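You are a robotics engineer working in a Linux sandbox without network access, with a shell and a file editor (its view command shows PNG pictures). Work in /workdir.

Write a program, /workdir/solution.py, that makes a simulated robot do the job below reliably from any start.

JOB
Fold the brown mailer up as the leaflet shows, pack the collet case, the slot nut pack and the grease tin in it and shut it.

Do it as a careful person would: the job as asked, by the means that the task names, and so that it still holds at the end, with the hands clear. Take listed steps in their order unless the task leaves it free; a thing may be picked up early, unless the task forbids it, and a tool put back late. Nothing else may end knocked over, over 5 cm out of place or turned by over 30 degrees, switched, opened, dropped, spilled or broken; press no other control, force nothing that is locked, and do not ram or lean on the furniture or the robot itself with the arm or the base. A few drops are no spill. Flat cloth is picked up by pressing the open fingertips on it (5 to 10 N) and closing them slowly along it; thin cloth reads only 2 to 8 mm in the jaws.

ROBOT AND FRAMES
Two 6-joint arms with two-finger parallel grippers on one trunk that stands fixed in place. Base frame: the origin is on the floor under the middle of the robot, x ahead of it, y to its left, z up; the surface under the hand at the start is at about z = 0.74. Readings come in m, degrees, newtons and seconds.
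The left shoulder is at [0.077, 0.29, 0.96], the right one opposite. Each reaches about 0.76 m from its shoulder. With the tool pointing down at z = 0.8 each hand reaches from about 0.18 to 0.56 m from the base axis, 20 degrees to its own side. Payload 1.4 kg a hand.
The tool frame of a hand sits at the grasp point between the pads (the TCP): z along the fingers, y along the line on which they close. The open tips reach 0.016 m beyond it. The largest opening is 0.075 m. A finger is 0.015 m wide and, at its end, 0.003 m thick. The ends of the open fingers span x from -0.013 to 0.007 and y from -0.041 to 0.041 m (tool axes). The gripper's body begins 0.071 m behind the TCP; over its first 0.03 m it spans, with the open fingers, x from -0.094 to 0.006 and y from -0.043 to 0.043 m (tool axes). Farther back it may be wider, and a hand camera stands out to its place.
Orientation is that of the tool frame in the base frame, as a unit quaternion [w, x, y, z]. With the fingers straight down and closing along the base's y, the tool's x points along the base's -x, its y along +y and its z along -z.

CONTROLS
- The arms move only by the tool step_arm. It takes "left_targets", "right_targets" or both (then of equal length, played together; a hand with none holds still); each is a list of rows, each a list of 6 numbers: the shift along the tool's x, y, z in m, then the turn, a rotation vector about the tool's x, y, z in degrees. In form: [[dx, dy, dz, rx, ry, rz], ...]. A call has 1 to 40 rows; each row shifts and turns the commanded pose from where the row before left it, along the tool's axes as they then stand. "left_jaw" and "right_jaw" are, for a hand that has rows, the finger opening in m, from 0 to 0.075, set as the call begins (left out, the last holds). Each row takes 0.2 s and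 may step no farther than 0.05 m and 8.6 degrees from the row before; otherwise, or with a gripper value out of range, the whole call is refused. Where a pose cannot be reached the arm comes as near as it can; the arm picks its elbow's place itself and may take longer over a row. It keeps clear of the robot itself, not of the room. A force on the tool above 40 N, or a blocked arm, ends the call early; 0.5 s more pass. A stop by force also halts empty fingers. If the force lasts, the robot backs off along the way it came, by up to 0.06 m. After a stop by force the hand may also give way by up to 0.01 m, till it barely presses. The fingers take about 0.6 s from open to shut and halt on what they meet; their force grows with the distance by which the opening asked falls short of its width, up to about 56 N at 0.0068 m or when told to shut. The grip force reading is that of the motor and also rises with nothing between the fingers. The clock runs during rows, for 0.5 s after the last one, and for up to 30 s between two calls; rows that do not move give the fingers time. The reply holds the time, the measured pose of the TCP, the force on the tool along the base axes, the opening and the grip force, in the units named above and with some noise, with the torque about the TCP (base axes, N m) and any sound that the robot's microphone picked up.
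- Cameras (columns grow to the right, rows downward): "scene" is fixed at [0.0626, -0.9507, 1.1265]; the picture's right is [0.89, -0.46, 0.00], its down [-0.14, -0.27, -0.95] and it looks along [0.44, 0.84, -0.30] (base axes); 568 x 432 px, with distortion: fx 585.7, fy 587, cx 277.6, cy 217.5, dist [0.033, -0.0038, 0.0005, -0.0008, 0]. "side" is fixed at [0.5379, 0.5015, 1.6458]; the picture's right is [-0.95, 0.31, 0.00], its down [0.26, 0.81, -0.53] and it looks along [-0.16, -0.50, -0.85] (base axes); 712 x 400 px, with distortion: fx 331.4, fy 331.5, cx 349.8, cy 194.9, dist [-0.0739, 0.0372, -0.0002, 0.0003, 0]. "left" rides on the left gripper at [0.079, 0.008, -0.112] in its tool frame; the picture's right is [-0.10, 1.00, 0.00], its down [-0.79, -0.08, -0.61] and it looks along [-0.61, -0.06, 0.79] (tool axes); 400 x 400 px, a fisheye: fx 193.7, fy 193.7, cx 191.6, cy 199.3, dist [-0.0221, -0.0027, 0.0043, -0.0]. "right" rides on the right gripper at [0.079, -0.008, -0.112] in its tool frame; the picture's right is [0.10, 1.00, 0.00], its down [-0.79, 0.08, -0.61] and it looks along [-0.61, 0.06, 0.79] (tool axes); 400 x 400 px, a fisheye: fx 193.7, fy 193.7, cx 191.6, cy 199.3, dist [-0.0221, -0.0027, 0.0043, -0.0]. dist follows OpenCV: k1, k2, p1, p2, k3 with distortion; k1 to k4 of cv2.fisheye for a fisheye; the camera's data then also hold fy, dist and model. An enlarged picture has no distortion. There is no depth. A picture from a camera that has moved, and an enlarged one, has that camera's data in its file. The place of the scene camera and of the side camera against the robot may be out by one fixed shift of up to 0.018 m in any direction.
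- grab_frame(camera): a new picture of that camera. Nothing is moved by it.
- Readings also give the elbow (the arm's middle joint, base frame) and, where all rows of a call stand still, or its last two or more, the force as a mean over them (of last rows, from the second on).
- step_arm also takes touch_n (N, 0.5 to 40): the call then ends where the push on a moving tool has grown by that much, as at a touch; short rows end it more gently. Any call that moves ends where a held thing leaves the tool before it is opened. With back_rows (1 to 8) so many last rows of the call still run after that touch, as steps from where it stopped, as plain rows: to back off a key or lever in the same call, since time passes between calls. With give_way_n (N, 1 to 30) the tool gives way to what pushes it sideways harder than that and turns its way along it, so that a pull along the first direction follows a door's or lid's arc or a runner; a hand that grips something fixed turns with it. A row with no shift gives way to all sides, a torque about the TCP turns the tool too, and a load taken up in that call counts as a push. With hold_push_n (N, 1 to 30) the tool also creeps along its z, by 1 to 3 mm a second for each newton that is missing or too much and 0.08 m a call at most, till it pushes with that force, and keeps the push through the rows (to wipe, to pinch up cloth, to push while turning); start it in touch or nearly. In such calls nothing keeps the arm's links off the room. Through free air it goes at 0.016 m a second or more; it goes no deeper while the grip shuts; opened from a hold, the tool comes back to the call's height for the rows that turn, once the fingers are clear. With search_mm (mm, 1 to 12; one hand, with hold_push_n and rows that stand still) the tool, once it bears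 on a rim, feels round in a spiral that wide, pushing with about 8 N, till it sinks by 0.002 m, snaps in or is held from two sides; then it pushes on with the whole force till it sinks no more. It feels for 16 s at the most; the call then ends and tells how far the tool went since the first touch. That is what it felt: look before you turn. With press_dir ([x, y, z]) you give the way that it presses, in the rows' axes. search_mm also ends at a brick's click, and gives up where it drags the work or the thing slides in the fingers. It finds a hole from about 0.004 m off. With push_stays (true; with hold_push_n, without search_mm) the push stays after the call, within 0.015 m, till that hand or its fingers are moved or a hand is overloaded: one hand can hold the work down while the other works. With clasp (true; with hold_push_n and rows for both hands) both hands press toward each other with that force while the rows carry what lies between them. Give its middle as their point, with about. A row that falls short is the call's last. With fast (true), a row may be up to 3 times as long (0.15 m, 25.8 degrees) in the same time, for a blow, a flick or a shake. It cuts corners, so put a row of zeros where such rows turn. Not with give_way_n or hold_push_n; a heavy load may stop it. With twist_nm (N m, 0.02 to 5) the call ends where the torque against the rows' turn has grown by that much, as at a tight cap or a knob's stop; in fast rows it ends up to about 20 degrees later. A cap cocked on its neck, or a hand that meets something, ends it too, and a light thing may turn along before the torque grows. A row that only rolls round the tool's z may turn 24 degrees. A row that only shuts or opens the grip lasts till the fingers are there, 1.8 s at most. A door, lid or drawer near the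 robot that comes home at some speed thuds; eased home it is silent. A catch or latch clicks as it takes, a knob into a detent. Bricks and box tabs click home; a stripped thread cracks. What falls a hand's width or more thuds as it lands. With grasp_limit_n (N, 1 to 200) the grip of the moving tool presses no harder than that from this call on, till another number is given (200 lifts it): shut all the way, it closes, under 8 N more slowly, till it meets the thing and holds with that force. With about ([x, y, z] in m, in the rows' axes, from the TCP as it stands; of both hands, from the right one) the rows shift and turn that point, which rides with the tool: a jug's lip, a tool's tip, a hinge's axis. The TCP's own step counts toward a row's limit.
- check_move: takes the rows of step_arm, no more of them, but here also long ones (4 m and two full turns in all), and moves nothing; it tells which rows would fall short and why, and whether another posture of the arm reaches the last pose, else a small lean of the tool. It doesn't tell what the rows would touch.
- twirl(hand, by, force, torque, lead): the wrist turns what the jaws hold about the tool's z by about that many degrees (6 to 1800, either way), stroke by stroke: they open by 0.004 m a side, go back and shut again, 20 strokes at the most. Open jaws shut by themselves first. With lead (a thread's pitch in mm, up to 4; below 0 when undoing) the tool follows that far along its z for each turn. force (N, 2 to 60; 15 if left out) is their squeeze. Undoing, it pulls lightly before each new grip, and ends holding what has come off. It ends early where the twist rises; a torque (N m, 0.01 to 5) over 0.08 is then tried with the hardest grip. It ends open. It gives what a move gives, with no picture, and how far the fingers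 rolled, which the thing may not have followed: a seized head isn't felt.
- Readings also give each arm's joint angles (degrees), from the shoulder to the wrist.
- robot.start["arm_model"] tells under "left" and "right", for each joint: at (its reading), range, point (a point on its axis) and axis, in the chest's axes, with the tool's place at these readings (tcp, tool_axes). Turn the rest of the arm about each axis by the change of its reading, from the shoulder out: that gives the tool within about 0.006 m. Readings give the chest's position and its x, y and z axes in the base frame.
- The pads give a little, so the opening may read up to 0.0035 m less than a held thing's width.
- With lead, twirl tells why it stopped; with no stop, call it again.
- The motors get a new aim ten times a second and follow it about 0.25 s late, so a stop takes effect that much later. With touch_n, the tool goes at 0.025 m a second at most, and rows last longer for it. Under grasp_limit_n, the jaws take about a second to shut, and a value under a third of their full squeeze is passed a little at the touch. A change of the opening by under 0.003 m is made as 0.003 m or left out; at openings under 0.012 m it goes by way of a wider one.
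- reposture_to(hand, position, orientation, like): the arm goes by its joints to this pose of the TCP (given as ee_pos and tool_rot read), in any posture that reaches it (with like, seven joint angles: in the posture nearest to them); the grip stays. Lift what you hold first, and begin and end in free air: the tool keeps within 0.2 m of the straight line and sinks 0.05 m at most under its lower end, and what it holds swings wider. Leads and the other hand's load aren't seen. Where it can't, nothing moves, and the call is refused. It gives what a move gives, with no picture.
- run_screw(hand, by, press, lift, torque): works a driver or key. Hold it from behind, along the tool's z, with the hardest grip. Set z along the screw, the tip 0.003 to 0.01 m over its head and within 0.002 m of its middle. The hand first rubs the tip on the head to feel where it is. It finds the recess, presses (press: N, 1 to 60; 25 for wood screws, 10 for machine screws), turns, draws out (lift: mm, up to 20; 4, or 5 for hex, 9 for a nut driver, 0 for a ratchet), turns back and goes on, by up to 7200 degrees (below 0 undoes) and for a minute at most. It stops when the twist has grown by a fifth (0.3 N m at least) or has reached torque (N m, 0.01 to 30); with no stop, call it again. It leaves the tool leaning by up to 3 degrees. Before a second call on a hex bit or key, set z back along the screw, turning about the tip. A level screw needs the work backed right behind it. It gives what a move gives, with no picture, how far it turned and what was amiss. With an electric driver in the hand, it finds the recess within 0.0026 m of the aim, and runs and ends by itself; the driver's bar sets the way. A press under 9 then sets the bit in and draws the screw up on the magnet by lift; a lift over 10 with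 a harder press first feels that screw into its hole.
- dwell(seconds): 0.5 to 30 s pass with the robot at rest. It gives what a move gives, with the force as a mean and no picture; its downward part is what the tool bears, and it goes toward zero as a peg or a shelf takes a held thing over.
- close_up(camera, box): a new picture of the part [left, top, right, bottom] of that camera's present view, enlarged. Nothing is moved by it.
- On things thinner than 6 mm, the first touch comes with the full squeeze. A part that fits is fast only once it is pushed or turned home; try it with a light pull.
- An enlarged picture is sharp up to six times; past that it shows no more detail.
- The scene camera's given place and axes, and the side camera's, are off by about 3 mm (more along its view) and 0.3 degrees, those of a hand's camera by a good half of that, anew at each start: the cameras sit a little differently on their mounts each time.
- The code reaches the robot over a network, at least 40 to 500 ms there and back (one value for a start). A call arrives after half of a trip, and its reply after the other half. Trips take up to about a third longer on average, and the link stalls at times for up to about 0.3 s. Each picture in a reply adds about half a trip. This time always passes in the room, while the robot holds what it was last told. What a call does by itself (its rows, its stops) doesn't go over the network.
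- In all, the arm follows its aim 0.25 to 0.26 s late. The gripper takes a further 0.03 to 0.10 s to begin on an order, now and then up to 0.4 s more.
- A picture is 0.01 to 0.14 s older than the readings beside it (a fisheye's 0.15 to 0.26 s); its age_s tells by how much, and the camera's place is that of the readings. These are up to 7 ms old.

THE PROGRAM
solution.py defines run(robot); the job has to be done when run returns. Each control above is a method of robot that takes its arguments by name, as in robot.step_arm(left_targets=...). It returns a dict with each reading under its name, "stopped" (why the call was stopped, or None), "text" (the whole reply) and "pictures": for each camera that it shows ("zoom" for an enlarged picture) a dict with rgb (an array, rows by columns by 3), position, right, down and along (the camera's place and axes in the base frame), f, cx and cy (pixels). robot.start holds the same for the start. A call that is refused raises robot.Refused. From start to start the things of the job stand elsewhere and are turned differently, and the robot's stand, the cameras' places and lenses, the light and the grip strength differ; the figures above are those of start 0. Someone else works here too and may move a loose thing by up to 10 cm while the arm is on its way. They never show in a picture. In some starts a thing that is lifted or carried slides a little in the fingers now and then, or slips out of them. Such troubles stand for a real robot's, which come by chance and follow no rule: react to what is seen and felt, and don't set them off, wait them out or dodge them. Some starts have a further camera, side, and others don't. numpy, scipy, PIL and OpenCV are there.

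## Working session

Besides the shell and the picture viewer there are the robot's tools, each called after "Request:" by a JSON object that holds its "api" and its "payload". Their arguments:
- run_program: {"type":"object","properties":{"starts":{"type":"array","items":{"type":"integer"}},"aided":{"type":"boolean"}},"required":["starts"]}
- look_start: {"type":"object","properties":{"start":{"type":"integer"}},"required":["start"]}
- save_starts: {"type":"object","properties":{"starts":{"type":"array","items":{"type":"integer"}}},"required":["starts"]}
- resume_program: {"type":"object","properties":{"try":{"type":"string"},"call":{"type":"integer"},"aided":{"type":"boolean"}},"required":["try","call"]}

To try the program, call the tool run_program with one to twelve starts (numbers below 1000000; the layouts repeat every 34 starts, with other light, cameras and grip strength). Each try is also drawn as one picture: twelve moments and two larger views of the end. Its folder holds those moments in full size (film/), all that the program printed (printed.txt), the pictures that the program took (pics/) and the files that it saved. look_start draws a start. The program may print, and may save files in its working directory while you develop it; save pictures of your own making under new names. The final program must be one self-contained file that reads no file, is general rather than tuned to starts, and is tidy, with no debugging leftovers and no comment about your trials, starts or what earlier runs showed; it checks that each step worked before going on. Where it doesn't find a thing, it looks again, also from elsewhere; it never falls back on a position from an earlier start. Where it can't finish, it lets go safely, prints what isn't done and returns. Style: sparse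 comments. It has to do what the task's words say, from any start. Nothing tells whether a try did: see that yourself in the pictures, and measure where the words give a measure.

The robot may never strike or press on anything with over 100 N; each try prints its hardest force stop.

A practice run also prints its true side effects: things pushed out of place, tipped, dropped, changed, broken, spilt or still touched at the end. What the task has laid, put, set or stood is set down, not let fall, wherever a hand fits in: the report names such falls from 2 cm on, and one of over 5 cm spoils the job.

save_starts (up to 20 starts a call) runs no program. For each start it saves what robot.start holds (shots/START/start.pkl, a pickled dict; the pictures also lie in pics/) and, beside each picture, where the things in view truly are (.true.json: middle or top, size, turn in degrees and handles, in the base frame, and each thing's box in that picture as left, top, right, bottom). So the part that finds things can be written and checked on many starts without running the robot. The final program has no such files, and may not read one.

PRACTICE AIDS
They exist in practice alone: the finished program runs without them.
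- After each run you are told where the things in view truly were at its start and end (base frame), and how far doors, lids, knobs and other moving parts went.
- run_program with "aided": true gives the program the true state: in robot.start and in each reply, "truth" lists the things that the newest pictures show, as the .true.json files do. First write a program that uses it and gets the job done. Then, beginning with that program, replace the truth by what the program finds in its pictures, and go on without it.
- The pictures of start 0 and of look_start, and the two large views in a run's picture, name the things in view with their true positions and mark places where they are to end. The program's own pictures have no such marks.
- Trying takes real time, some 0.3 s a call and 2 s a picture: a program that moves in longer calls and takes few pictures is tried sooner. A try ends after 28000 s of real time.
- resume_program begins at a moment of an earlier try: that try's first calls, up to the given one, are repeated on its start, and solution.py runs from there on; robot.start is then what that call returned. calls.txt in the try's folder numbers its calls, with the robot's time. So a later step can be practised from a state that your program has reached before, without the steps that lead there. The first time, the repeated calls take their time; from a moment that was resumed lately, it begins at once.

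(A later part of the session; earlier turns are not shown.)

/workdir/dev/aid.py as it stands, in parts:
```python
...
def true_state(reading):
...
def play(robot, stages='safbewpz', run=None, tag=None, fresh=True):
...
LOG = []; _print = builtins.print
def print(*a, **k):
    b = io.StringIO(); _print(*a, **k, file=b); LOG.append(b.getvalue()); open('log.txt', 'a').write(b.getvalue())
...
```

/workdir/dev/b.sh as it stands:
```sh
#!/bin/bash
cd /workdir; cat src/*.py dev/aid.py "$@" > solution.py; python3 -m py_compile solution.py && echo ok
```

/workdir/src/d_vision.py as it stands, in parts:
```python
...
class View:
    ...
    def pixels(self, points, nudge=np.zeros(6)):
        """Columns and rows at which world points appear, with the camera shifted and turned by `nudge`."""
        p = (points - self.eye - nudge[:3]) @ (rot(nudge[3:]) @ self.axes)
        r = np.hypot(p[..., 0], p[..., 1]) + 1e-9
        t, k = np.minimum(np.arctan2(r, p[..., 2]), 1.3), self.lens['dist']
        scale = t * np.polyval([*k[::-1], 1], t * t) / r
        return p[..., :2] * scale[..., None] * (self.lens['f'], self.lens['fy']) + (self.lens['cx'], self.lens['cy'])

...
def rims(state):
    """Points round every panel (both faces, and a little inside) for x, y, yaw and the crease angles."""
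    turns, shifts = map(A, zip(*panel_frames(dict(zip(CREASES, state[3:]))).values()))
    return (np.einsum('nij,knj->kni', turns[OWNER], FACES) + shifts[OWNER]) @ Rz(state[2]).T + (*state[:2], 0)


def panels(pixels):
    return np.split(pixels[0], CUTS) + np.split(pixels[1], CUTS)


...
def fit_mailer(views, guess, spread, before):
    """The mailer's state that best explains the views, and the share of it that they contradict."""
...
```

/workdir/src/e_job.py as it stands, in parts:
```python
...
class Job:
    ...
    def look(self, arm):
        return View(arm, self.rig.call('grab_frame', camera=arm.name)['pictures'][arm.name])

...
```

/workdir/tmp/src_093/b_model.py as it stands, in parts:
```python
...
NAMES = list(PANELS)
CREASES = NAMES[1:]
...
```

```bash
cd /workdir; sed 's/  */ /g' runs/126_start124/log.txt | grep -v -E "eased|slid (14|18|26)" | cut -c1-130 | head -64
```

```text
[221] (90, 38, 17, F82.5 B77.3 Lz2.7 at [-82 -2 77] Fz-2 w50.0 g0.8 | 90.5 40.8 16.7 tab -42.11 88.53 f83 b77
[229] ears F82.5 B77.9 Lz19.7 at [-82 -2 76] Fz-2 w50.0 g0.1 | 90.5 41.6 16.2 tab -41.89 88.23 f83 b78
[230] ears held F92.9 B77.9 Lz9.0 at [-83 -2 76] Fz-1 w50.0 g0.2 | 90.5 42.1 15.4 tab -42.00 88.43 f93 b78
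[231] ears held F89.4 B77.4 Lz18.0 at [-83 -2 76] Fz-2 w50.0 g0.1 | 90.5 44.5 15.3 tab -40.67 86.36 f89 b77
[234] (90, 80, 20, F88.8 B78.0 Lz17.8 at [-81 -3 52] Fz-1 w59.8 g0.1 | 89.3 68.4 33.1 tab -34.12 46.98 f89 b78
[235] ears held F92.3 B78.5 Lz8.2 at [-81 -3 52] Fz-2 w59.8 g0.0 | 88.5 68.5 31.9 tab -34.59 48.82 f92 b78
[237] (90, 88, 58, F91.7 B78.5 Lz8.1 at [-85 -1 25] Fz-3 w56.0 g0.4 | 89.9 64.9 76.1 tab -52.83 15.28 f92 b78
[239] shut 22.0 F91.7 B79.6 Lz7.5 at [-87 4 22] Fz0 w9.5 g22.0 | 90.1 62.8 115.4 tab -85.44 3.32 f92 b80
[242] slid 10 F91.7 B80.8 Lz7.3 at [-88 3 20] Fz-8 w8.8 g18.7 | 90.5 59.3 120.1 tab -86.76 3.62 f92 b81
[245] slid 22 F91.7 B80.8 Lz7.2 at [-89 2 14] Fz-24 w9.1 g21.7 | 90.4 60.7 118.8 tab -86.78 3.49 f92 b81
[247] slid 30 F91.7 B81.4 Lz7.1 at [-92 -1 0] Fz-24 w9.1 g20.9 | 90.4 61.8 117.8 tab -86.81 3.37 f92 b81
[250] ears held F91.2 B80.1 Lz14.3 at [-85 4 21] Fz1 w12.9 g1.1 | 90.0 59.3 115.4 tab -82.33 3.90 f91 b80
[251] shut 24.2 F90.9 B79.0 Lz14.6 at [-87 2 19] Fz1 w8.8 g24.2 | 90.4 60.6 118.9 tab -86.79 3.50 f91 b79
[258] slid 10 F88.9 B79.0 Lz15.7 at [-89 1 17] Fz-4 w8.8 g9.9 | 90.5 60.6 118.9 tab -86.78 3.48 f89 b79
[263] slack off F86.6 B77.3 Lz15.8 at [-88 2 73] Fz0 w60.2 g0.1 | 52.1 37.9 70.9 tab -74.41 68.00 f87 b77
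[271] slid press 10 F84.2 B79.0 Lz16.6 at [-91 -6 55] Fz-10 w0.0 g39.8 | 51.7 39.1 78.2 tab -72.61 60.35 f84 b79
[272] slid press 16 F83.7 B79.0 Lz16.6 at [-87 -6 53] Fz-16 w0.0 g39.8 | 55.6 36.6 80.7 tab -68.96 58.83 f84 b79
[273] slid press 22 F83.7 B79.6 Lz16.6 at [-87 -6 52] Fz-22 w0.0 g39.9 | 55.9 36.6 81.0 tab -68.62 58.42 f84 b80
[274] slid press 27 F83.7 B80.3 Lz16.7 at [-87 -8 50] Fz-27 w0.0 g40.4 | 56.1 36.6 81.4 tab -68.38 57.96 f84 b80
[276] slack off F83.7 B79.0 Lz16.8 at [-92 -4 85] Fz-0 w0.0 g40.2 | 51.8 36.8 71.0 tab -75.22 68.99 f84 b79
[284] seen [367.3 101.4 -89.8] err [-4.7 6.4 0.2] beL=68/78 topR=37/49 innerR=71/59
[291] caught F82.0 B76.7 Lz2.5 at [-76 1 51] Fz-0 w70.0 g0.5 | 71.5 36.8 70.8 tab -53.52 59.17 f82 b77
[292] caught F81.9 B76.7 Lz2.5 at [-76 1 40] Fz-0 w50.4 g1.1 | 80.6 37.5 80.8 tab -47.20 42.26 f82 b77
[293] caught F81.8 B77.3 Lz2.5 at [-76 3 25] Fz0 w44.4 g0.6 | 86.7 43.0 92.2 tab -51.42 23.41 f82 b77
[300] ears F81.8 B77.3 Lz15.8 at [-74 2 24] Fz-1 w44.4 g0.9 | 86.7 43.4 92.0 tab -51.51 23.24 f82 b77
[301] ears held F91.9 B77.3 Lz4.9 at [-74 2 24] Fz1 w44.4 g0.7 | 86.7 43.5 91.8 tab -51.44 23.31 f92 b77
[303] shut 27.6 F91.8 B78.5 Lz4.4 at [-88 4 20] Fz1 w9.1 g27.6 | 90.6 53.5 123.9 tab -85.24 4.22 f92 b78
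[306] slid 10 F91.7 B80.8 Lz4.3 at [-89 3 18] Fz-7 w8.4 g33.0 | 90.5 58.0 121.4 tab -86.84 3.75 f92 b81
[309] slid 22 F91.7 B80.8 Lz4.2 at [-90 2 16] Fz-24 w8.4 g33.0 | 90.5 59.3 120.2 tab -86.86 3.62 f92 b81
[311] slid 30 F91.7 B80.8 Lz4.2 at [-94 -2 9] Fz-31 w8.4 g32.9 | 90.5 60.0 119.5 tab -86.82 3.55 f92 b81
[314] ears held F90.1 B79.6 Lz13.0 at [-87 4 20] Fz0 w12.6 g0.5 | 90.1 58.6 116.7 tab -82.93 3.91 f90 b80
[315] shut 28.1 F89.3 B78.5 Lz13.0 at [-88 5 21] Fz0 w8.4 g28.1 | 90.5 59.8 119.7 tab -86.83 3.57 f89 b78
[322] slid 10 F87.8 B78.5 Lz13.5 at [-88 3 20] Fz-4 w8.8 g9.4 | 90.5 60.5 119.0 tab -86.79 3.49 f88 b78
[327] slack off F87.1 B76.6 Lz13.6 at [-88 2 73] Fz1 w60.2 g0.0 | 52.2 37.7 72.8 tab -73.82 66.43 f87 b77
[335] slid press 10 F85.5 B78.4 Lz14.2 at [-87 -7 55] Fz-9 w0.0 g39.8 | 55.7 38.4 78.5 tab -68.69 59.15 f85 b78
[336] slid press 16 F85.5 B78.9 Lz14.2 at [-86 -8 54] Fz-17 w0.0 g40.2 | 56.5 38.4 78.8 tab -67.86 58.52 f85 b79
[337] slid press 22 F84.9 B79.5 Lz14.3 at [-86 -8 53] Fz-22 w0.0 g40.2 | 56.7 38.4 79.1 tab -67.63 58.15 f85 b80
[338] slid press 27 F84.9 B80.2 Lz14.6 at [-86 -10 51] Fz-27 w0.0 g41.0 | 57.0 38.4 79.5 tab -67.30 57.64 f85 b80
[340] slack off F84.8 B77.9 Lz14.7 at [-89 -6 85] Fz1 w0.0 g40.0 | 52.2 38.0 72.8 tab -73.70 66.16 f85 b78
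[348] seen [362. 100.2 -93.2] err [-5. 6.2 0.7] beL=68/78 beR=80/83 topR=38/58 innerR=73/57
[355] caught F82.5 B76.6 Lz2.5 at [-77 1 49] Fz-1 w70.0 g0.4 | 69.5 37.8 72.6 tab -55.37 57.82 f82 b77
[356] caught F82.2 B76.6 Lz2.5 at [-76 0 40] Fz-2 w50.4 g0.3 | 82.2 34.6 82.5 tab -46.00 42.20 f82 b77
[357] caught F82.1 B77.9 Lz2.5 at [-76 2 24] Fz-1 w44.1 g0.1 | 86.6 41.5 94.0 tab -51.79 23.39 f82 b78
[365] ears F82.1 B77.9 Lz18.6 at [-75 2 24] Fz-0 w44.4 g0.2 | 86.6 41.8 93.6 tab -51.70 23.43 f82 b78
[366] ears held F91.9 B77.9 Lz6.2 at [-75 2 24] Fz-0 w44.1 g0.9 | 86.6 41.7 93.4 tab -51.52 23.65 f92 b78
[368] shut 27.7 F91.8 B78.5 Lz5.6 at [-89 3 21] Fz-0 w9.5 g27.7 | 90.6 53.0 124.1 tab -84.99 4.28 f92 b78
[371] slid 10 F91.7 B80.8 Lz5.5 at [-90 2 19] Fz-8 w8.4 g33.7 | 90.5 58.2 121.2 tab -86.83 3.73 f92 b81
[374] slid 22 F91.7 B80.8 Lz5.4 at [-91 0 16] Fz-24 w8.4 g34.2 | 90.5 59.2 120.2 tab -86.77 3.63 f92 b81
[376] slid 30 F91.7 B80.8 Lz5.3 at [-96 -3 10] Fz-30 w8.4 g34.6 | 90.5 59.9 119.6 tab -86.82 3.56 f92 b81
[379] ears held F88.0 B79.6 Lz13.7 at [-88 3 22] Fz0 w12.6 g1.0 | 90.1 57.9 116.7 tab -82.32 4.04 f88 b80
[380] shut 27.1 F87.4 B79.0 Lz13.8 at [-88 3 22] Fz0 w8.4 g27.1 | 90.5 59.1 120.3 tab -86.78 3.64 f87 b79
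[393] slid 10 F84.7 B80.2 Lz15.3 at [-88 3 22] Fz-6 w8.4 g24.0 | 90.5 59.4 120.0 tab -86.76 3.61 f85 b80
[396] slid 22 F84.6 B81.3 Lz15.3 at [-89 1 19] Fz-26 w8.4 g24.4 | 90.5 60.5 119.1 tab -86.88 3.49 f85 b81
[398] slid 30 F84.6 B81.3 Lz15.3 at [-93 -1 10] Fz-30 w8.8 g25.7 | 90.4 61.2 118.4 tab -86.85 3.43 f85 b81
[401] slack off F83.6 B78.4 Lz15.4 at [-89 2 75] Fz1 w59.8 g0.1 | 52.2 35.7 73.4 tab -74.47 67.69 f84 b78
[409] slid press 10 F81.9 B79.0 Lz15.8 at [-87 -6 55] Fz-9 w0.0 g35.6 | 54.7 36.8 80.4 tab -69.85 59.30 f82 b79
[410] slid press 16 F81.9 B79.5 Lz15.8 at [-86 -7 54] Fz-16 w0.0 g35.8 | 55.2 36.8 80.7 tab -69.31 58.81 f82 b80
[411] slid press 22 F81.9 B80.2 Lz15.8 at [-86 -7 53] Fz-22 w0.0 g35.6 | 55.3 36.8 81.1 tab -69.16 58.39 f82 b80
[412] slid press 27 F81.9 B80.8 Lz15.9 at [-88 -8 51] Fz-26 w0.0 g35.5 | 55.7 36.8 81.3 tab -68.74 58.03 f82 b81
[414] slack off F81.9 B79.5 Lz15.9 at [-90 -6 85] Fz-0 w0.0 g36.3 | 52.1 35.8 73.4 tab -74.54 67.64 f82 b80
[422] seen [359.2 98.5 -95. ] err [-4.8 5.5 0.5] beL=68/78 beR=80/83 topR=36/52 innerR=73/60
[429] caught F80.8 B77.2 Lz2.1 at [-77 0 50] Fz1 w70.0 g0.9 | 68.9 35.6 73.2 tab -56.26 59.81 f81 b77
[430] caught F80.5 B76.6 Lz2.1 at [-77 -1 41] Fz-1 w50.4 g0.9 | 80.4 33.8 84.3 tab -47.68 42.80 f80 b77
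[431] caught F80.5 B77.3 Lz2.1 at [-75 2 25] Fz-1 w44.4 g1.1 | 86.8 40.6 94.5 tab -51.54 23.59 f80 b77
```

```bash
cd /workdir; cat src/d_vision.py | sed -n 1,215p
```

```text
# ---------------------------------------------------------------- seeing
def climb(score, x, steps, halvings=4):
    """Pattern search for the highest score."""
    x = A(x, float)
    best = score(x)
    for moves in np.diag(A(steps, float))[np.flatnonzero(steps)] * .5 ** np.arange(halvings)[:, None, None]:
        for _ in range(8):
            before = best
            for move in (*moves, *-moves):
                value = score(x + move)
                if value > best:
                    x, best = x + move, value
            if best == before:
                break
    return x, best


def trace(outline, spacing):
    """Points along a closed outline, each with its outward normal."""
    points = []
    for a, b in zip(A(outline, float), np.roll(outline, -1, 0)):
        n = 1 + int(np.linalg.norm(b - a) / spacing)
        points += [(*(a + (b - a) * k / n), *unit((b - a)[::-1] * (1, -1)), k > 0) for k in range(n)]
    return A(points)


class View:
    """A hand camera's picture: its true pose, and its pixels sorted by colour."""

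    def __init__(self, arm, picture):
        self.arm, self.q, self.way, self.lens = arm, arm.q, arm.way, picture
        self.eye, self.axes = self.pose(arm.fix)
        rgb = picture['rgb'].astype('f4')
        self.warmth = rgb[..., 0] - rgb[..., 1]
        r, g, b = np.log(cv2.GaussianBlur(rgb, (0, 0), .7) + 8).transpose(2, 0, 1)
        # The green mat sets the white balance. In a camera's first picture it is the greenest large area.
        shades, greenness = np.dstack([r - g + .52, b - g + .23, g]), 2 * g - r - b
        if arm.balance is None:
            arm.balance = np.median(shades[greenness > np.percentile(greenness, 96) - .12], 0)
        mat = (abs(shades - arm.balance) < (.16, .2, .9)).all(2)
        red, blue, light = (shades - (np.median(shades[mat], 0) if mat.sum() > 2000 else arm.balance) - (.52, .23, 0)).transpose(2, 0, 1)
        self.mat = (red < -.33) & (blue < -.05) & (light > -1.1)
        self.green = (red < -.13) & (blue < -.07) & (light > -1.1)
        glare = (rgb.max(2) > 245) & (rgb.min(2) > 180)
        self.card = (red > .05) & (red < .42) & (blue < -.13) & (light > -.9) & ~glare
        self.colours = {'red': (red > .5) & (light > -1.3), 'blue': (blue > .13) & (red < -.1) & (light > -1.7) & ~glare,
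                        'white': (abs(red) < .13) & (abs(blue + .03) < .12) & (light > .22) | glare}
        self.mailer = self.card.astype('f4') - self.green

    def pose(self, fix):
        p, R = true_pose(self.arm.side, self.q, self.way, fix)
        return p + R @ (self.arm.mount[0] + fix[12:15]), R @ rot(fix[15:]) @ self.arm.mount[1]

    def pixels(self, points, nudge=np.zeros(6)):
        """Columns and rows at which world points appear, with the camera shifted and turned by `nudge`."""
        p = (points - self.eye - nudge[:3]) @ (rot(nudge[3:]) @ self.axes)
        r = np.hypot(p[..., 0], p[..., 1]) + 1e-9
        t, k = np.minimum(np.arctan2(r, p[..., 2]), 1.3), self.lens['dist']
        scale = t * np.polyval([*k[::-1], 1], t * t) / r
        return p[..., :2] * scale[..., None] * (self.lens['f'], self.lens['fy']) + (self.lens['cx'], self.lens['cy'])

    def sample(self, image, pixels):
        return map_coordinates(image.astype('f4'), (pixels[..., 1], pixels[..., 0]), order=1)

    def stencil(self, polygons):
        mask = np.zeros(self.card.shape, 'u1')
        for polygon in polygons:
            cv2.fillPoly(mask, [(polygon * 16).astype('i4')], 1, shift=4)
        return mask

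    def overlap(self, image, polygons):
        return image[self.stencil(polygons) > 0].sum()


RIMS = [trace(PANELS[name][3], 7) for name in NAMES]
OWNER = np.repeat(np.arange(len(NAMES)), [len(rim) for rim in RIMS])
CUTS = np.cumsum([len(rim) for rim in RIMS])[:-1]
RIM = np.vstack(RIMS)
# Corners, the thumb notch and the tabs give no clean edge.
CLEAN = (RIM[:, 4] > 0) & ~((abs(RIM[:, 0]) < 14) & (RIM[:, 1] < -100)) & ~((abs(RIM[:, 0]) > 203) & (abs(abs(RIM[:, 1]) - 27.5) < 14))
FACES = A([np.c_[RIM[:, :2] - RIM[:, 2:4] * inset, np.full(len(RIM), z)] for inset, z in ((0, HALF), (0, -HALF), (3, 0))])


def rims(state):
    """Points round every panel (both faces, and a little inside) for x, y, yaw and the crease angles."""
    turns, shifts = map(A, zip(*panel_frames(dict(zip(CREASES, state[3:]))).values()))
    return (np.einsum('nij,knj->kni', turns[OWNER], FACES) + shifts[OWNER]) @ Rz(state[2]).T + (*state[:2], 0)


def panels(pixels):
    return np.split(pixels[0], CUTS) + np.split(pixels[1], CUTS)


def find_edges(view, pixels, reach):
    """Rim points on the silhouette, their normals, and how far out along these the card meets green."""
    along = np.roll(pixels[0], -1, 0) - pixels[0]
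    normal = along[:, ::-1] * (1, -1) / (np.linalg.norm(along, axis=1)[:, None] + 1e-9)
    depth = (pixels * normal).sum(2)
    normal *= np.where(depth[0] + depth[1] > 2 * depth[2], 1, -1)[:, None]
    face = (pixels[:2] * normal).sum(2).argmax(0)
    point = pixels[face, np.arange(len(face))]
    stencil = view.stencil(panels(pixels))
    index = np.flatnonzero(CLEAN & (view.sample(stencil, point + 2.5 * normal) + view.sample(stencil, point + 5 * normal) < .1))
    offsets = np.arange(-reach - 2.5, reach + 2.6, .5)
    line = point[index, None] + normal[index, None] * offsets[:, None]
    warmth, card, green = (view.sample(image, line) for image in (view.warmth, view.card, view.green))
    drop = (warmth[:, 3:-7] - warmth[:, 7:-3]) * (card[:, :-10] > .5) * (green[:, 10:] > .5)
    row, at = np.arange(len(index)), drop[:, 1:-1].argmax(1) + 1
    before, peak, after = (drop[row, at + k] for k in (-1, 0, 1))
    found = peak > 7
    offset = offsets[5 + at] + .25 * np.clip((before - after) / np.minimum(before - 2 * peak + after, -1e-6), -1, 1)
    return (face[index[found]], index[found]), normal[index[found]], offset[found]


def fit_edges(views, draw, x, prior, spread, reaches=(8, 5, 3, 2, 2)):
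    """Bend the parameters x, of which draw() gives the rim pixels in each view, to the edges seen."""
    x, free = A(x, float), np.flatnonzero(spread)
    stiff = 1 / A(spread, float)[free] ** 2
    for reach in reaches:
        pixels, moved = draw(x), [draw(x + step) for step in np.eye(len(x))[free] * .1]
        slopes, offsets = [], []
        for k, view in enumerate(views):
            pick, normal, offset = find_edges(view, pixels[k], reach)
            slopes.append(A([((m[k][pick] - pixels[k][pick]) * normal).sum(1) / .1 for m in moved]).T)
            offsets.append(offset)
        J, offset, step = np.vstack(slopes), np.concatenate(offsets), np.zeros(len(free))
        for _ in range(8):
            weight = (4 / reach) ** 2 / (1 + ((offset - J @ step) / (reach / 5)) ** 2)
            information = (J.T * weight) @ J + np.diag(stiff)
            step = np.linalg.solve(information, (J.T * weight) @ offset + stiff * (prior - x)[free])
        x[free] += step
    return x, information, int((abs(offset - J @ step) < .7).sum())


def misfit(views, pixels):
    """Share of the drawn mailer that shows green."""
    drawn = [cv2.erode(view.stencil(panels(p)), np.ones((4, 4))) > 0 for view, p in zip(views, pixels)]
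    green, card = (sum(image[mask].sum() for image, mask in zip(images, drawn))
                   for images in ([v.green for v in views], [v.card for v in views]))
    return green / (green + card + 1)


def fit_mailer(views, guess, spread, before):
    """The mailer's state that best explains the views, and the share of it that they contradict."""
    def draw(state):
        points = rims(state)
        return [view.pixels(points) for view in views]

    def score(state):
        fit = sum(view.overlap(view.mailer, panels(pixels)) for view, pixels in zip(views, draw(state)))
        return fit - 8 * (((state - guess) / np.maximum(spread, 1)) ** 2).sum()

    steps = np.where(spread >= 4, spread, 0)
    state = climb(score, guess, steps * (np.arange(len(guess)) < 3), 2)[0]
    # A crease that was worked may have stayed as it was, or lie anywhere short of its aim.
    guess = guess.copy()
    for k in 3 + np.flatnonzero((np.maximum(guess, before) > 25)[3:] & (steps >= 8)[3:]):
        angles, scores = (*np.linspace(guess[k], 0, 5), before[k]), []
        for angle in angles:
            guess[k] = state[k] = angle
            scores.append(score(state) - 100 * bool(scores))
        guess[k] = state[k] = angles[np.argmax(scores)]
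    state = fit_edges(views, draw, climb(score, state, steps, 3)[0], guess, spread)[0]
    return state, misfit(views, draw(state))


def fit_camera(view, points):
    """Shift and turn that bring a view into line with the flat mailer, and their information matrix."""
    def draw(nudge):
        return [view.pixels(points, nudge)]

    nudge = climb(lambda x: view.overlap(view.mailer, panels(draw(x)[0])), np.zeros(6), (0, 0, 12, 3, 3, 3), 3)[0]
    nudge, information, count = fit_edges([view], draw, nudge, np.zeros(6), (25, 25, 25, 6, 6, 6), (14, 10, 6, 4, 3, 2, 2))
    return nudge, information, count > 50 and misfit([view], draw(nudge)) < .04


def calibrate(views, state):
    """Find each arm's offsets, and the flat mailer's place, from views of it; returns the views that agree."""
    points, sights, arms = rims(state), [], list(dict.fromkeys(view.arm for view in views))
    for view in views:
        nudge, information, good = fit_camera(view, points)
        if good:
            scatter = np.linalg.inv(information) + np.diag([.5] * 3 + [.08] * 3) ** 2
            sights.append((view, view.eye + nudge[:3], rot(nudge[3:]) @ view.axes, np.linalg.inv(np.linalg.cholesky(scatter))))
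    spread = np.r_[[60, 60, 15], np.tile([1.5] * 5 + [3, 4, 4, 8] + [1] * 3 + [2] * 3 + [.25] * 3, len(arms))]
    middle = A([*state[:2], 0])

    def errors(x):
        fixes, turn, out = dict(zip(arms, x[3:].reshape(-1, 18))), Rz(x[2]), []
        for view, eye, axes, weight in sights:
            p, R = view.pose(fixes[view.arm])
            error = weight @ np.r_[turn.T @ (p - middle - (*x[:2], 0)) + middle - eye, rotvec(turn.T @ R @ axes.T)]
            out.append(error / (1 + error @ error / 30) ** .25)
        return np.concatenate([*out, x / spread])

    fit = least_squares(errors, np.r_[np.zeros(3), np.concatenate([arm.fix for arm in arms])], x_scale=spread, max_nfev=20)
    for arm, fix in zip(arms, fit.x[3:].reshape(-1, 18)):
        arm.fix = fix
    for view in views:
        view.eye, view.axes = view.pose(view.arm.fix)
    state[:3] += fit.x[:3]
    return [sight[0] for sight, error in zip(sights, fit.fun[:6 * len(sights)].reshape(-1, 6)) if error @ error < 40]


CELL = 5
GRID = np.stack(np.meshgrid(np.arange(0, 950., CELL), np.arange(-950, 750., CELL), [0.], indexing='ij'), -1)[:, :, 0]


def cells(points):
    return np.rint((points - GRID[0, 0])[..., :2] / CELL).astype('i4')


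def plan_view(views, images, height=0):
```

```bash
cd /workdir; cat src/b_model.py; cat dev/v2.py | head -50; cat dev/x7.py
```

```text
# ---------------------------------------------------------------- the mailer
# Its frame: u along the length, v toward the lid, z up. L is the end with u < 0.
def _mirror(outline):
    return [(-u, v) for u, v in outline[::-1]]


def _both(outline):
    return outline + _mirror(outline)


def _panels():
    ear = [(90, 57), (136.5, 57), (140, 60.5), (140, 88.5), (115.5, 102.6), (90, 105)]
    wing = [(82, 108.5), (95, 111), (104, 118), (114, 131), (125.8, 154), (125.8, 189), (82, 204.5)]
    panels = {
        'base': (None, (0, 0), (0, 1), _both([(93.2, -54), (93.2, 54)])),
        'front': ('base', (0, -54), (0, -1), _both([(90, -106.6), (90, -54)])),
        'back': ('base', (0, 54), (0, 1), _both([(90, 54), (90, 107.1)])),
        'lid': ('back', (0, 107.1), (0, 1), _both([(82, 107.1), (82, 211.7)])),
        'tuck': ('lid', (0, 211.7), (0, 1), _both([(77.3, 211.7), (77.3, 240), (74, 248), (68, 254.5), (56, 257.3)]))}
    for end, s in (('L', -1), ('R', 1)):
        for name, parent, crease, outline in (
                ('front ear', 'front', 90, [(u, -v) for u, v in ear[::-1]]),
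                ('back ear', 'back', 90, ear),
                ('wing', 'lid', 82, wing),
                ('outer', 'base', 93.2, [(93.2, -55.3), (146.3, -55.3), (146.3, 55.3), (93.2, 55.3)]),
                ('top', 'outer' + end, 146.3, [(146.3, -52), (153.1, -51.6), (153.1, 51.6), (146.3, 52)]),
                ('inner', 'top' + end, 153.1, [(153.1, -51.6), (204.2, -48.3), (204.2, 48.3), (153.1, 51.6)])):
            panels[name + end] = parent, (crease * s, 0), (s, 0), outline if s > 0 else _mirror(outline)
    return panels


# name: parent, point on the crease, way from the crease to the free edge, outline
PANELS = _panels()
NAMES = list(PANELS)
CREASES = NAMES[1:]
HALF = 1.5


def panel_frames(angles):
    """Rotation and shift that take each panel's flat (u, v, 0) into the mailer's frame."""
    frames = {'base': (np.eye(3), UP * HALF)}
    for name in CREASES:
        parent, (u, v), (du, dv), _ = PANELS[name]
        R, t = frames[parent]
        turn, p = rot(A([dv, -du, 0]) * angles.get(name, 0.)), A([u, v, 0.])
        frames[name] = R @ turn, t + R @ (p - turn @ p)
    return frames
exec(open('/workdir/dev/v.py').read())
import os
def load(run, tag, *nums):
    d = pickle.load(open(f'/workdir/runs/{run}/state_{tag}.pkl', 'rb')); views = []
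    for n in nums:
        f = glob.glob(f'/workdir/runs/{run}/pics/{n:03d}_*.json')[0]; c = json.load(open(f)); c['rgb'] = cv2.imread(f[:-4] + 'png')[..., ::-1].copy()
        arm = Arm.__new__(Arm); arm.__dict__.update(d['arms'][0 if 'left' in os.path.basename(f) else 1])
        R = np.c_[c['right'], c['down'], c['along']] @ arm.mount[1].T; p = A(c['position']) * 1000 - TABLE - R @ arm.mount[0]
        arm.q = inverse(arm.side, p, R); arm.way = np.zeros(6); arm.__dict__.setdefault('balance', None); views.append(View(arm, c))
    return d, views
def last(run, k=4):
    return sorted({int(os.path.basename(f)[:3]) for f in glob.glob(f'/workdir/runs/{run}/pics/*.json')})[-k:]
def run(robot):
    s = robot.start; q = A(s['right_joint angles'])[[0, 1, 3, 4, 5, 6]]; c, r = hull(-1, q, 32); ims = []
    for cam in ('scene', 'side'):
        p = robot.grab_frame(camera=cam)['pictures'][cam]
        def px(p, P):
            d = (P + TABLE) / 1000 - p['position']; z = d @ p['along']; return A([d @ p['right'] / z * p['f'] + p['cx'], d @ p['down'] / z * p['f'] + p['cy']]), p['f'] / z / 1000
        (x, y), k = px(p, c[-4]); h = 190 * k
        z = robot.close_up(camera=cam, box=[int(x - h), int(y - h), int(x + h), int(y + h)])['pictures']['zoom']; im = z['rgb'].copy()
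        for P, rr in zip(c, r):
            xy, k = px(z, P); cv2.circle(im, xy.astype(int).tolist(), int(rr * k), (255, 255, 0), 1)
        ims.append(cv2.resize(im, (750, 750)))
    ims.append(cv2.resize(robot.grab_frame(camera='left')['pictures']['left']['rgb'], (750, 750)))
    cv2.imwrite('/workdir/tmp/a.png', np.hstack(ims[:2])[..., ::-1])
```

```bash
cd /workdir; cat > dev/x6.py <<'E'
def run(robot):
    global tell, EAR_TIPS, EASE
    EAR_TIPS, EASE = 5.5, 3
    def glance(job, tag):
        views = [job.look(a) for a in job.arms]
        guess, spread = job.state.copy(), np.r_[4, 4, 2, np.full(len(CREASES), 2.)]
        for name, (angle, doubt) in {'back': (85, 6), 'front': (86, 6), 'outerR': (90, 2), 'topR': (42, 8), 'innerR': (14, 3), 'back earL': (85, 6), 'front earL': (88, 6), 'back earR': (90, 2), 'front earR': (90, 2)}.items():
            guess[3 + CREASES.index(name)], spread[3 + CREASES.index(name)] = angle, doubt
        c, yaw, ang, th = true_state(job.rig.reading)
        pickle.dump((views, guess, spread, job.state, ang), open(f'glance{job.rig.n}.pkl', 'wb')) if 0 else 0
        ims = []
        for vs in (views[:1], views):
            t = time.process_time(); state, wrong = fit_mailer(vs, guess, spread, guess); a = dict(zip(CREASES, state[3:]))
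            print(job.rig.n, tag, len(vs), f'{wrong:.3f} d', state[:3] - job.state[:3], *(f'{k}={ang.get(k, 0):.0f}/{a[k]:.0f}' for k in ('front', 'back', 'lid', 'front earL', 'back earL', 'topR')), f'{time.process_time() - t:.1f}s')
        for v in views:
            im = cv2.resize(v.lens['rgb'], None, fx=2, fy=2)
            for p in panels(v.pixels(rims(state)))[:len(NAMES)]: cv2.polylines(im, [(p * 2 + .5).astype('i4')], True, (255, 255, 0), 1)
            ims.append(im)
        cv2.imwrite(f'glance{job.rig.n}.png', np.hstack(ims)[..., ::-1])
    def tell(job, tag='', arm=None, *a):
        if tag[:4] in ('ears', 'stra'): glance(job, tag)
        if tag == 'ears held': sys.exit()
    play(robot, 'w', '113_start124', 'e', False); _print(''.join(LOG))
E
dev/b.sh dev/x6.py
```

```text
ok
```

Request:
{"api": "resume_program", "payload": {"try": "113_start124", "call": 198, "aided": true}}

```text
start 124: the program ran to its end; ended at 521 s after 39 calls; force stops 0; side effects: mailer left front ear is still touched; mailer left back ear is still touched; mailer right inner is still touched; picture: runs/127_start124/film.png
truly, at the start (base frame, m): brown mailer middle [0.352, 0.064, 0.741], turned -93.0 degrees; collet case middle [0.297, -0.332, 0.75], turned 36.0 degrees; brown mailer inside top [0.356, 0.064, 0.743], turned -93.0 degrees; slot nut pack middle [0.28, -0.157, 0.751], turned -6.0 degrees; grease tin middle [0.47, 0.344, 0.749], turned 100.0 degrees; brown mailer left front ear middle [0.278, 0.181, 0.741], turned to -0.0 degrees (shut 90.0, open 0.0); brown mailer left outer wall middle [0.357, 0.184, 0.741], turned to -0.0 degrees (shut 90.0, open 0.0); brown mailer front wall middle [0.272, 0.068, 0.741], turned to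 0.0 degrees (shut 90.0, open 0.0); brown mailer left wall top middle [0.358, 0.214, 0.741], turned to 0.0 degrees (shut 90.0, open 0.0); brown mailer left inner wall middle [0.36, 0.243, 0.741], turned to 0.0 degrees (shut 90.0, open 0.0); brown mailer left back ear middle [0.436, 0.174, 0.741], turned to 0.0 degrees (shut 90.0, open 0.0); brown mailer back wall middle [0.432, 0.061, 0.741], turned to -0.0 degrees (shut 90.0, open 0.0); brown mailer right inner wall middle [0.344, -0.115, 0.741], turned to 0.0 degrees (shut 90.0, open 0.0); brown mailer right wall top middle [0.345, -0.085, 0.741], turned to 0.0 degrees (shut 90.0, open 0.0); brown mailer right outer wall middle [0.347, -0.055, 0.741], turned to -0.0 degrees (shut 90.0, open 0.0); brown mailer right front ear middle [0.268, -0.045, 0.741], turned to -0.0 degrees (shut 90.0, open 0.0)
truly, at the end (base frame, m): brown mailer middle [0.379, 0.098, 0.741], turned -88.0 degrees; collet case middle [0.297, -0.332, 0.75], turned 36.0 degrees; brown mailer inside top [0.383, 0.098, 0.743], turned -88.0 degrees; slot nut pack middle [0.263, -0.212, 0.751], turned 70.0 degrees; grease tin middle [0.528, 0.363, 0.749], turned 99.0 degrees; brown mailer left front ear middle [0.344, 0.188, 0.767], turned to 86.6 degrees (shut 90.0, open 0.0); brown mailer right inner wall middle [0.381, 0.032, 0.813], turned to 14.8 degrees (shut 90.0, open 0.0); brown mailer left outer wall middle [0.374, 0.218, 0.742], turned to 0.1 degrees (shut 90.0, open 0.0); brown mailer right wall top middle [0.382, 0.008, 0.797], turned to 43.7 degrees (shut 90.0, open 0.0); brown mailer left back ear middle [0.405, 0.19, 0.766], turned to 86.4 degrees (shut 90.0, open 0.0); brown mailer left wall top middle [0.373, 0.248, 0.742],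 turned to 0.1 degrees (shut 90.0, open 0.0); brown mailer right outer wall middle [0.382, 0.005, 0.768], turned to 90.4 degrees (shut 90.0, open 0.0); brown mailer right front ear middle [0.351, 0.007, 0.767], turned to 89.9 degrees (shut 90.0, open 0.0); brown mailer right lid wing middle [0.434, -0.001, 0.848], turned to -1.2 degrees (shut 90.0, open 0.0); brown mailer right back ear middle [0.412, 0.009, 0.766], turned to 89.9 degrees (shut 90.0, open 0.0); brown mailer left inner wall middle [0.371, 0.277, 0.742], turned to -0.1 degrees (shut 90.0, open 0.0)
truly, parts that move: brown mailer left front ear turns from 90 (shut) to 0 (open) degrees: -0 at the start, -0 to 87.7 on the way, 86.6 at the end; brown mailer left outer wall turns from 90 (shut) to 0 (open) degrees: -0 at the start, -0 to 0.7 on the way, 0.1 at the end; brown mailer front wall turns from 90 (shut) to 0 (open) degrees: 0 at the start, 0 to 83.5 on the way, 83.4 at the end; brown mailer left wall top turns from 90 (shut) to 0 (open) degrees: 0 at the start, -0.1 to 0.1 on the way, 0.1 at the end; brown mailer left inner wall turns from 90 (shut) to 0 (open) degrees: 0 at the start, -0.2 to 0 on the way, -0.1 at the end; brown mailer left back ear turns from 90 (shut) to 0 (open) degrees: 0 at the start, 0 to 87.5 on the way, 86.4 at the end; brown mailer back wall turns from 90 (shut) to 0 (open) degrees: -0 at the start, -0 to 79.9 on the way, 79.8 at the end; brown mailer right inner wall turns from 90 (shut) to 0 (open) degrees: 0 at the start, 0 to 16.1 on the way, 14.8 at the end
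237 ears held 1 0.003 d [-4.2 -1.1 -0.4] front=88/79 back=91/85 lid=1/2 front earL=87/88 back earL=86/85 topR=44/42 0.2s
237 ears held 2 0.002 d [-1.8  0.1 -0.1] front=88/86 back=91/90 lid=1/3 front earL=87/89 back earL=86/92 topR=44/41 0.2s
too many stops

204 straddle 1 0.003 d [-5.8  1.3 -0.9] front=84/77 back=80/81 lid=1/2 front earL=86/88 back earL=78/81 topR=0/0 0.2s
204 straddle 2 0.004 d [-5.5  0.2 -0.4] front=84/91 back=80/76 lid=1/3 front earL=86/88 back earL=78/80 topR=0/-2 0.2s
234 ears 1 0.000 d [-0.5 -1.2 -0.1] front=83/84 back=77/85 lid=1/2 front earL=88/88 back earL=88/85 topR=43/42 0.2s
234 ears 2 0.001 d [-0.9 -0.4 -0.2] front=83/87 back=77/78 lid=1/2 front earL=88/88 back earL=88/91 topR=43/40 0.2s
237 ears held 1 0.003 d [-4.2 -1.1 -0.4] front=88/79 back=91/85 lid=1/2 front earL=87/88 back earL=86/85 topR=44/42 0.2s
237 ears held 2 0.002 d [-1.8  0.1 -0.1] front=88/86 back=91/90 lid=1/3 front earL=87/89 back earL=86/92 topR=44/41 0.2s
too many stops
```

```bash
cd /workdir; python3 - <<'E'
import cv2, numpy as np
a=[cv2.imread(f'runs/127_start124/glance{n}.png') for n in (234,237)]
cv2.imwrite('tmp/a.png', cv2.resize(np.vstack(a),None,fx=.85,fy=.85,interpolation=cv2.INTER_AREA))
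E
```

```text
(no output)
```

View /workdir/tmp/a.png

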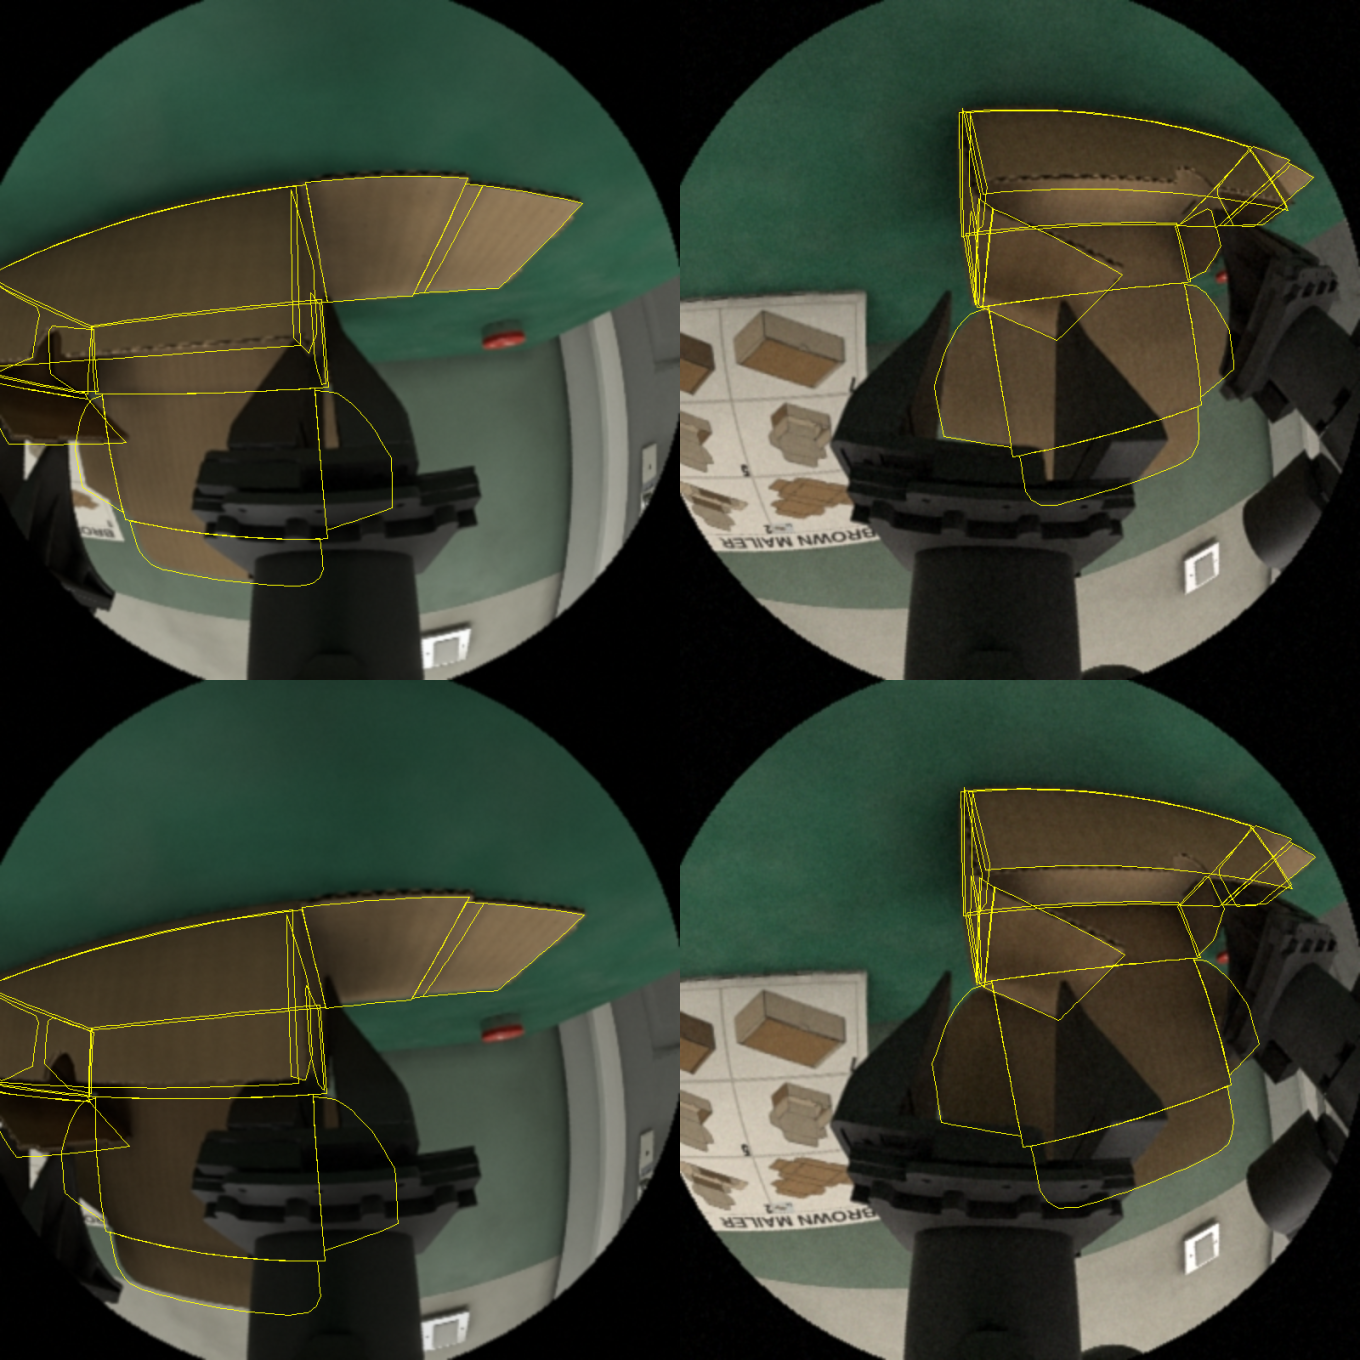

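```bash
cd /workdir; awk '/ears held/{f=1} f{print}' runs/113_start124/log.txt | sed 's/  */ /g; s/| [0-9-]*,[0-9-]* y[0-9.-]* t[0-9.]*/|/' | grep -v -E "eased|slid (14|18|26)" | cut -c1-130 | awk '/heard/{h=1} {print} h{n++} n>1{exit}' | head -75
```

```text
[230] ears held at [-95 4 6] F [ -1 -1 -10] w2.8 | front=89 back=92 lid=-1 beR=90 wingR=-3 topR=41
[231] slack at [-96 3 12] F [0 0 0] w2.8 | beL=89 wingR=-2 topR=43 innerR=16
[234] (90, 80, 20, 4, 38, 60, 2, 28, 1.8) at [-52 -4 53] F [ 1 2 -1] w59.8 | front=88 feL=90 beL=90 feR=89 outerR=88 topR=89 inner
[235] down at [-97 2 5] F [ 1 1 -10] w2.8 | front=89
[237] (90, 88, 58, 0, 36, 56, 3, 42, 1) at [-59 -2 23] F [ 0 1 -2] w56.0 | topR=92 innerR=54
[239] shut 23.6 at [-85 4 23] F [-2 -1 2] w8.8 | outerR=90 topR=70 innerR=110
[244] slid 10 at [-86 3 22] F [-1 3 -9] w8.8 | 
[247] slid 22 at [-87 1 16] F [ 0 7 -27] w9.1 | 
[249] slid 30 at [-91 -1 3] F [ 0 4 -26] w9.1 | topR=71 innerR=109
[252] shut 16.9 at [-86 4 20] F [-1 -1 0] w9.1 | front=91
[253] slid 10 at [-86 3 18] F [-1 2 -5] w9.1 | 
[256] slid 22 at [-87 2 15] F [ 1 6 -23] w9.1 | 
[258] slid 30 at [-90 0 2] F [ -1 3 -25] w9.1 | 
[268] ears at [-93 5 20] F [0 0 0] w2.8 | topR=70
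[269] ears held at [-95 4 9] F [ 0 0 -11] w2.8 | innerR=105
[270] shut 34.7 at [-87 6 21] F [-1 0 0] w8.8 | innerR=111
[275] slid 10 at [-87 5 20] F [-1 1 -6] w9.1 | 
[278] slid 22 at [-89 4 6] F [ -2 2 -15] w9.1 | 
[288] ears at [-94 9 15] F [ 0 1 -1] w2.8 | back=82 innerR=105
[289] ears held at [-94 4 3] F [ 0 1 -12] w2.8 | back=92
[290] shut 19.5 at [-87 5 20] F [0 0 0] w8.8 | topR=68 innerR=112
[291] slid 10 at [-88 4 19] F [-2 0 -6] w8.8 | 
[294] slid 22 at [-89 3 14] F [ 3 7 -24] w9.5 | 
[296] slid 30 at [-93 1 2] F [ 0 4 -24] w9.1 | 
[299] shut 24.9 at [-87 6 21] F [ 0 -1 0] w8.8 | 
[302] slid 10 at [-88 5 20] F [ 0 0 -6] w8.8 | 
[305] slid 22 at [-89 4 16] F [ 1 6 -23] w9.1 | 
[307] slid 30 at [-94 1 1] F [ 0 5 -26] w9.5 | topR=70
[317] ears at [-93 5 17] F [0 1 0] w2.8 | front=85 back=90 innerR=105
[318] ears held at [-93 5 6] F [ 0 0 -10] w2.8 | front=90 back=92
[319] shut 22.7 at [-87 6 22] F [-1 0 0] w8.8 | topR=69 innerR=111
[322] slid 10 at [-88 5 20] F [ 0 0 -6] w8.8 | 
[325] slid 22 at [-88 3 17] F [ 2 6 -23] w8.8 | 
[327] slid 30 at [-93 1 3] F [ 0 4 -26] w9.1 | 
[335] out | front=84 back=81 feL=86 beL=78 wingL=4 feR=84 beR=80 outerR=52 topR=52 innerR=65
[340] seen [370.9 106.8 -87.1] err [-5.1 5.8 0.4] topR=52/62 innerR=65/49
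[344] straddle at [-99 -1 3] F [ 0 -2 -10] w44.1 | 
[346] caught | back=78 feR=86 beR=84 outerR=72 topR=50 innerR=64
[347] caught | front=82 feR=88 beR=90 outerR=81 topR=43 innerR=75
[348] caught | back=80 outerR=87 topR=59 innerR=80
[356] ears at [-94 8 18] F [0 0 0] w2.8 | beL=86
[357] ears held at [-95 4 5] F [ 0 -2 -9] w3.2 | front=89 back=92 feR=89
[359] shut 24.7 at [-88 3 18] F [-2 -1 0] w8.8 | feL=89 beL=88 outerR=90 topR=68 innerR=112
[366] slid 10 at [-88 2 16] F [-1 0 -6] w9.1 | 
[371] shut 31.8 at [-86 3 18] F [-1 -1 0] w8.8 | 
[376] slid 10 at [-88 2 17] F [-2 1 -5] w8.8 | 
[379] slid 22 at [-88 1 14] F [ 1 6 -22] w9.1 | 
[381] slid 30 at [-93 -1 1] F [ 0 5 -25] w9.1 | topR=71
[391] ears at [-93 2 17] F [0 0 0] w2.8 | front=85 back=89 innerR=105
[392] ears held at [-95 1 5] F [ 1 -2 -10] w2.8 | front=91 back=92 feL=90 beL=90
[393] shut 32.1 at [-86 5 23] F [0 0 0] w8.8 | topR=69 innerR=111
[404] slid 10 at [-87 4 21] F [-1 1 -6] w8.8 | 
[407] slid 22 at [-87 4 18] F [ 2 7 -24] w9.1 | 
[409] slid 30 at [-92 1 3] F [ 1 4 -26] w9.1 | innerR=110
[419] ears at [-95 6 13] F [ 0 1 -1] w2.8 | feL=89
[420] ears held at [-96 5 3] F [ 1 0 -12] w2.8 | feL=90
[421] shut 17.1 at [-85 5 21] F [0 0 0] w8.8 | 
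[422] slid 10 at [-86 5 19] F [-1 -1 -6] w8.8 | 
[425] slid 22 at [-87 4 14] F [ 1 4 -21] w9.1 | 
[427] slid 30 at [-90 2 1] F [ 0 3 -24] w9.5 | 
[430] shut 16.4 at [-84 5 20] F [-1 -1 0] w8.8 | 
[431] slid 10 at [-86 5 19] F [-1 -1 -6] w8.8 | 
[434] slid 22 at [-87 3 16] F [ 0 4 -23] w8.8 | 
[436] slid 30 at [-91 0 9] F [ 2 7 -29] w8.8 | 
[446] ears at [-92 10 20] F [0 0 0] w2.4 | front=85 innerR=104
[447] ears held at [-94 8 9] F [ 1 0 -12] w2.8 | 
[448] shut 25.8 at [-86 4 21] F [-1 0 0] w8.8 | topR=67 innerR=113
[457] slid 10 at [-88 3 19] F [-1 0 -6] w9.1 | 
[467] out | front=84 back=81 feL=87 beL=78 feR=84 beR=80 outerR=52 topR=51 innerR=66
[472] seen [366.9 110.3 -86.3] err [-5.1 6.3 0.5] topR=51/60 innerR=66/48
[476] straddle at [-100 -1 3] F [ 0 -2 -6] w44.1 | 
[478] caught | back=78 feR=86 beR=85 outerR=73 topR=49 innerR=64
[479] caught | front=82 feR=88 beR=87 outerR=81 topR=45 innerR=74
[480] caught | feR=89 beR=89 outerR=87 topR=56 innerR=81
[487] ears at [-94 5 14] F [0 0 0] w2.4 | feL=85 beL=85
```

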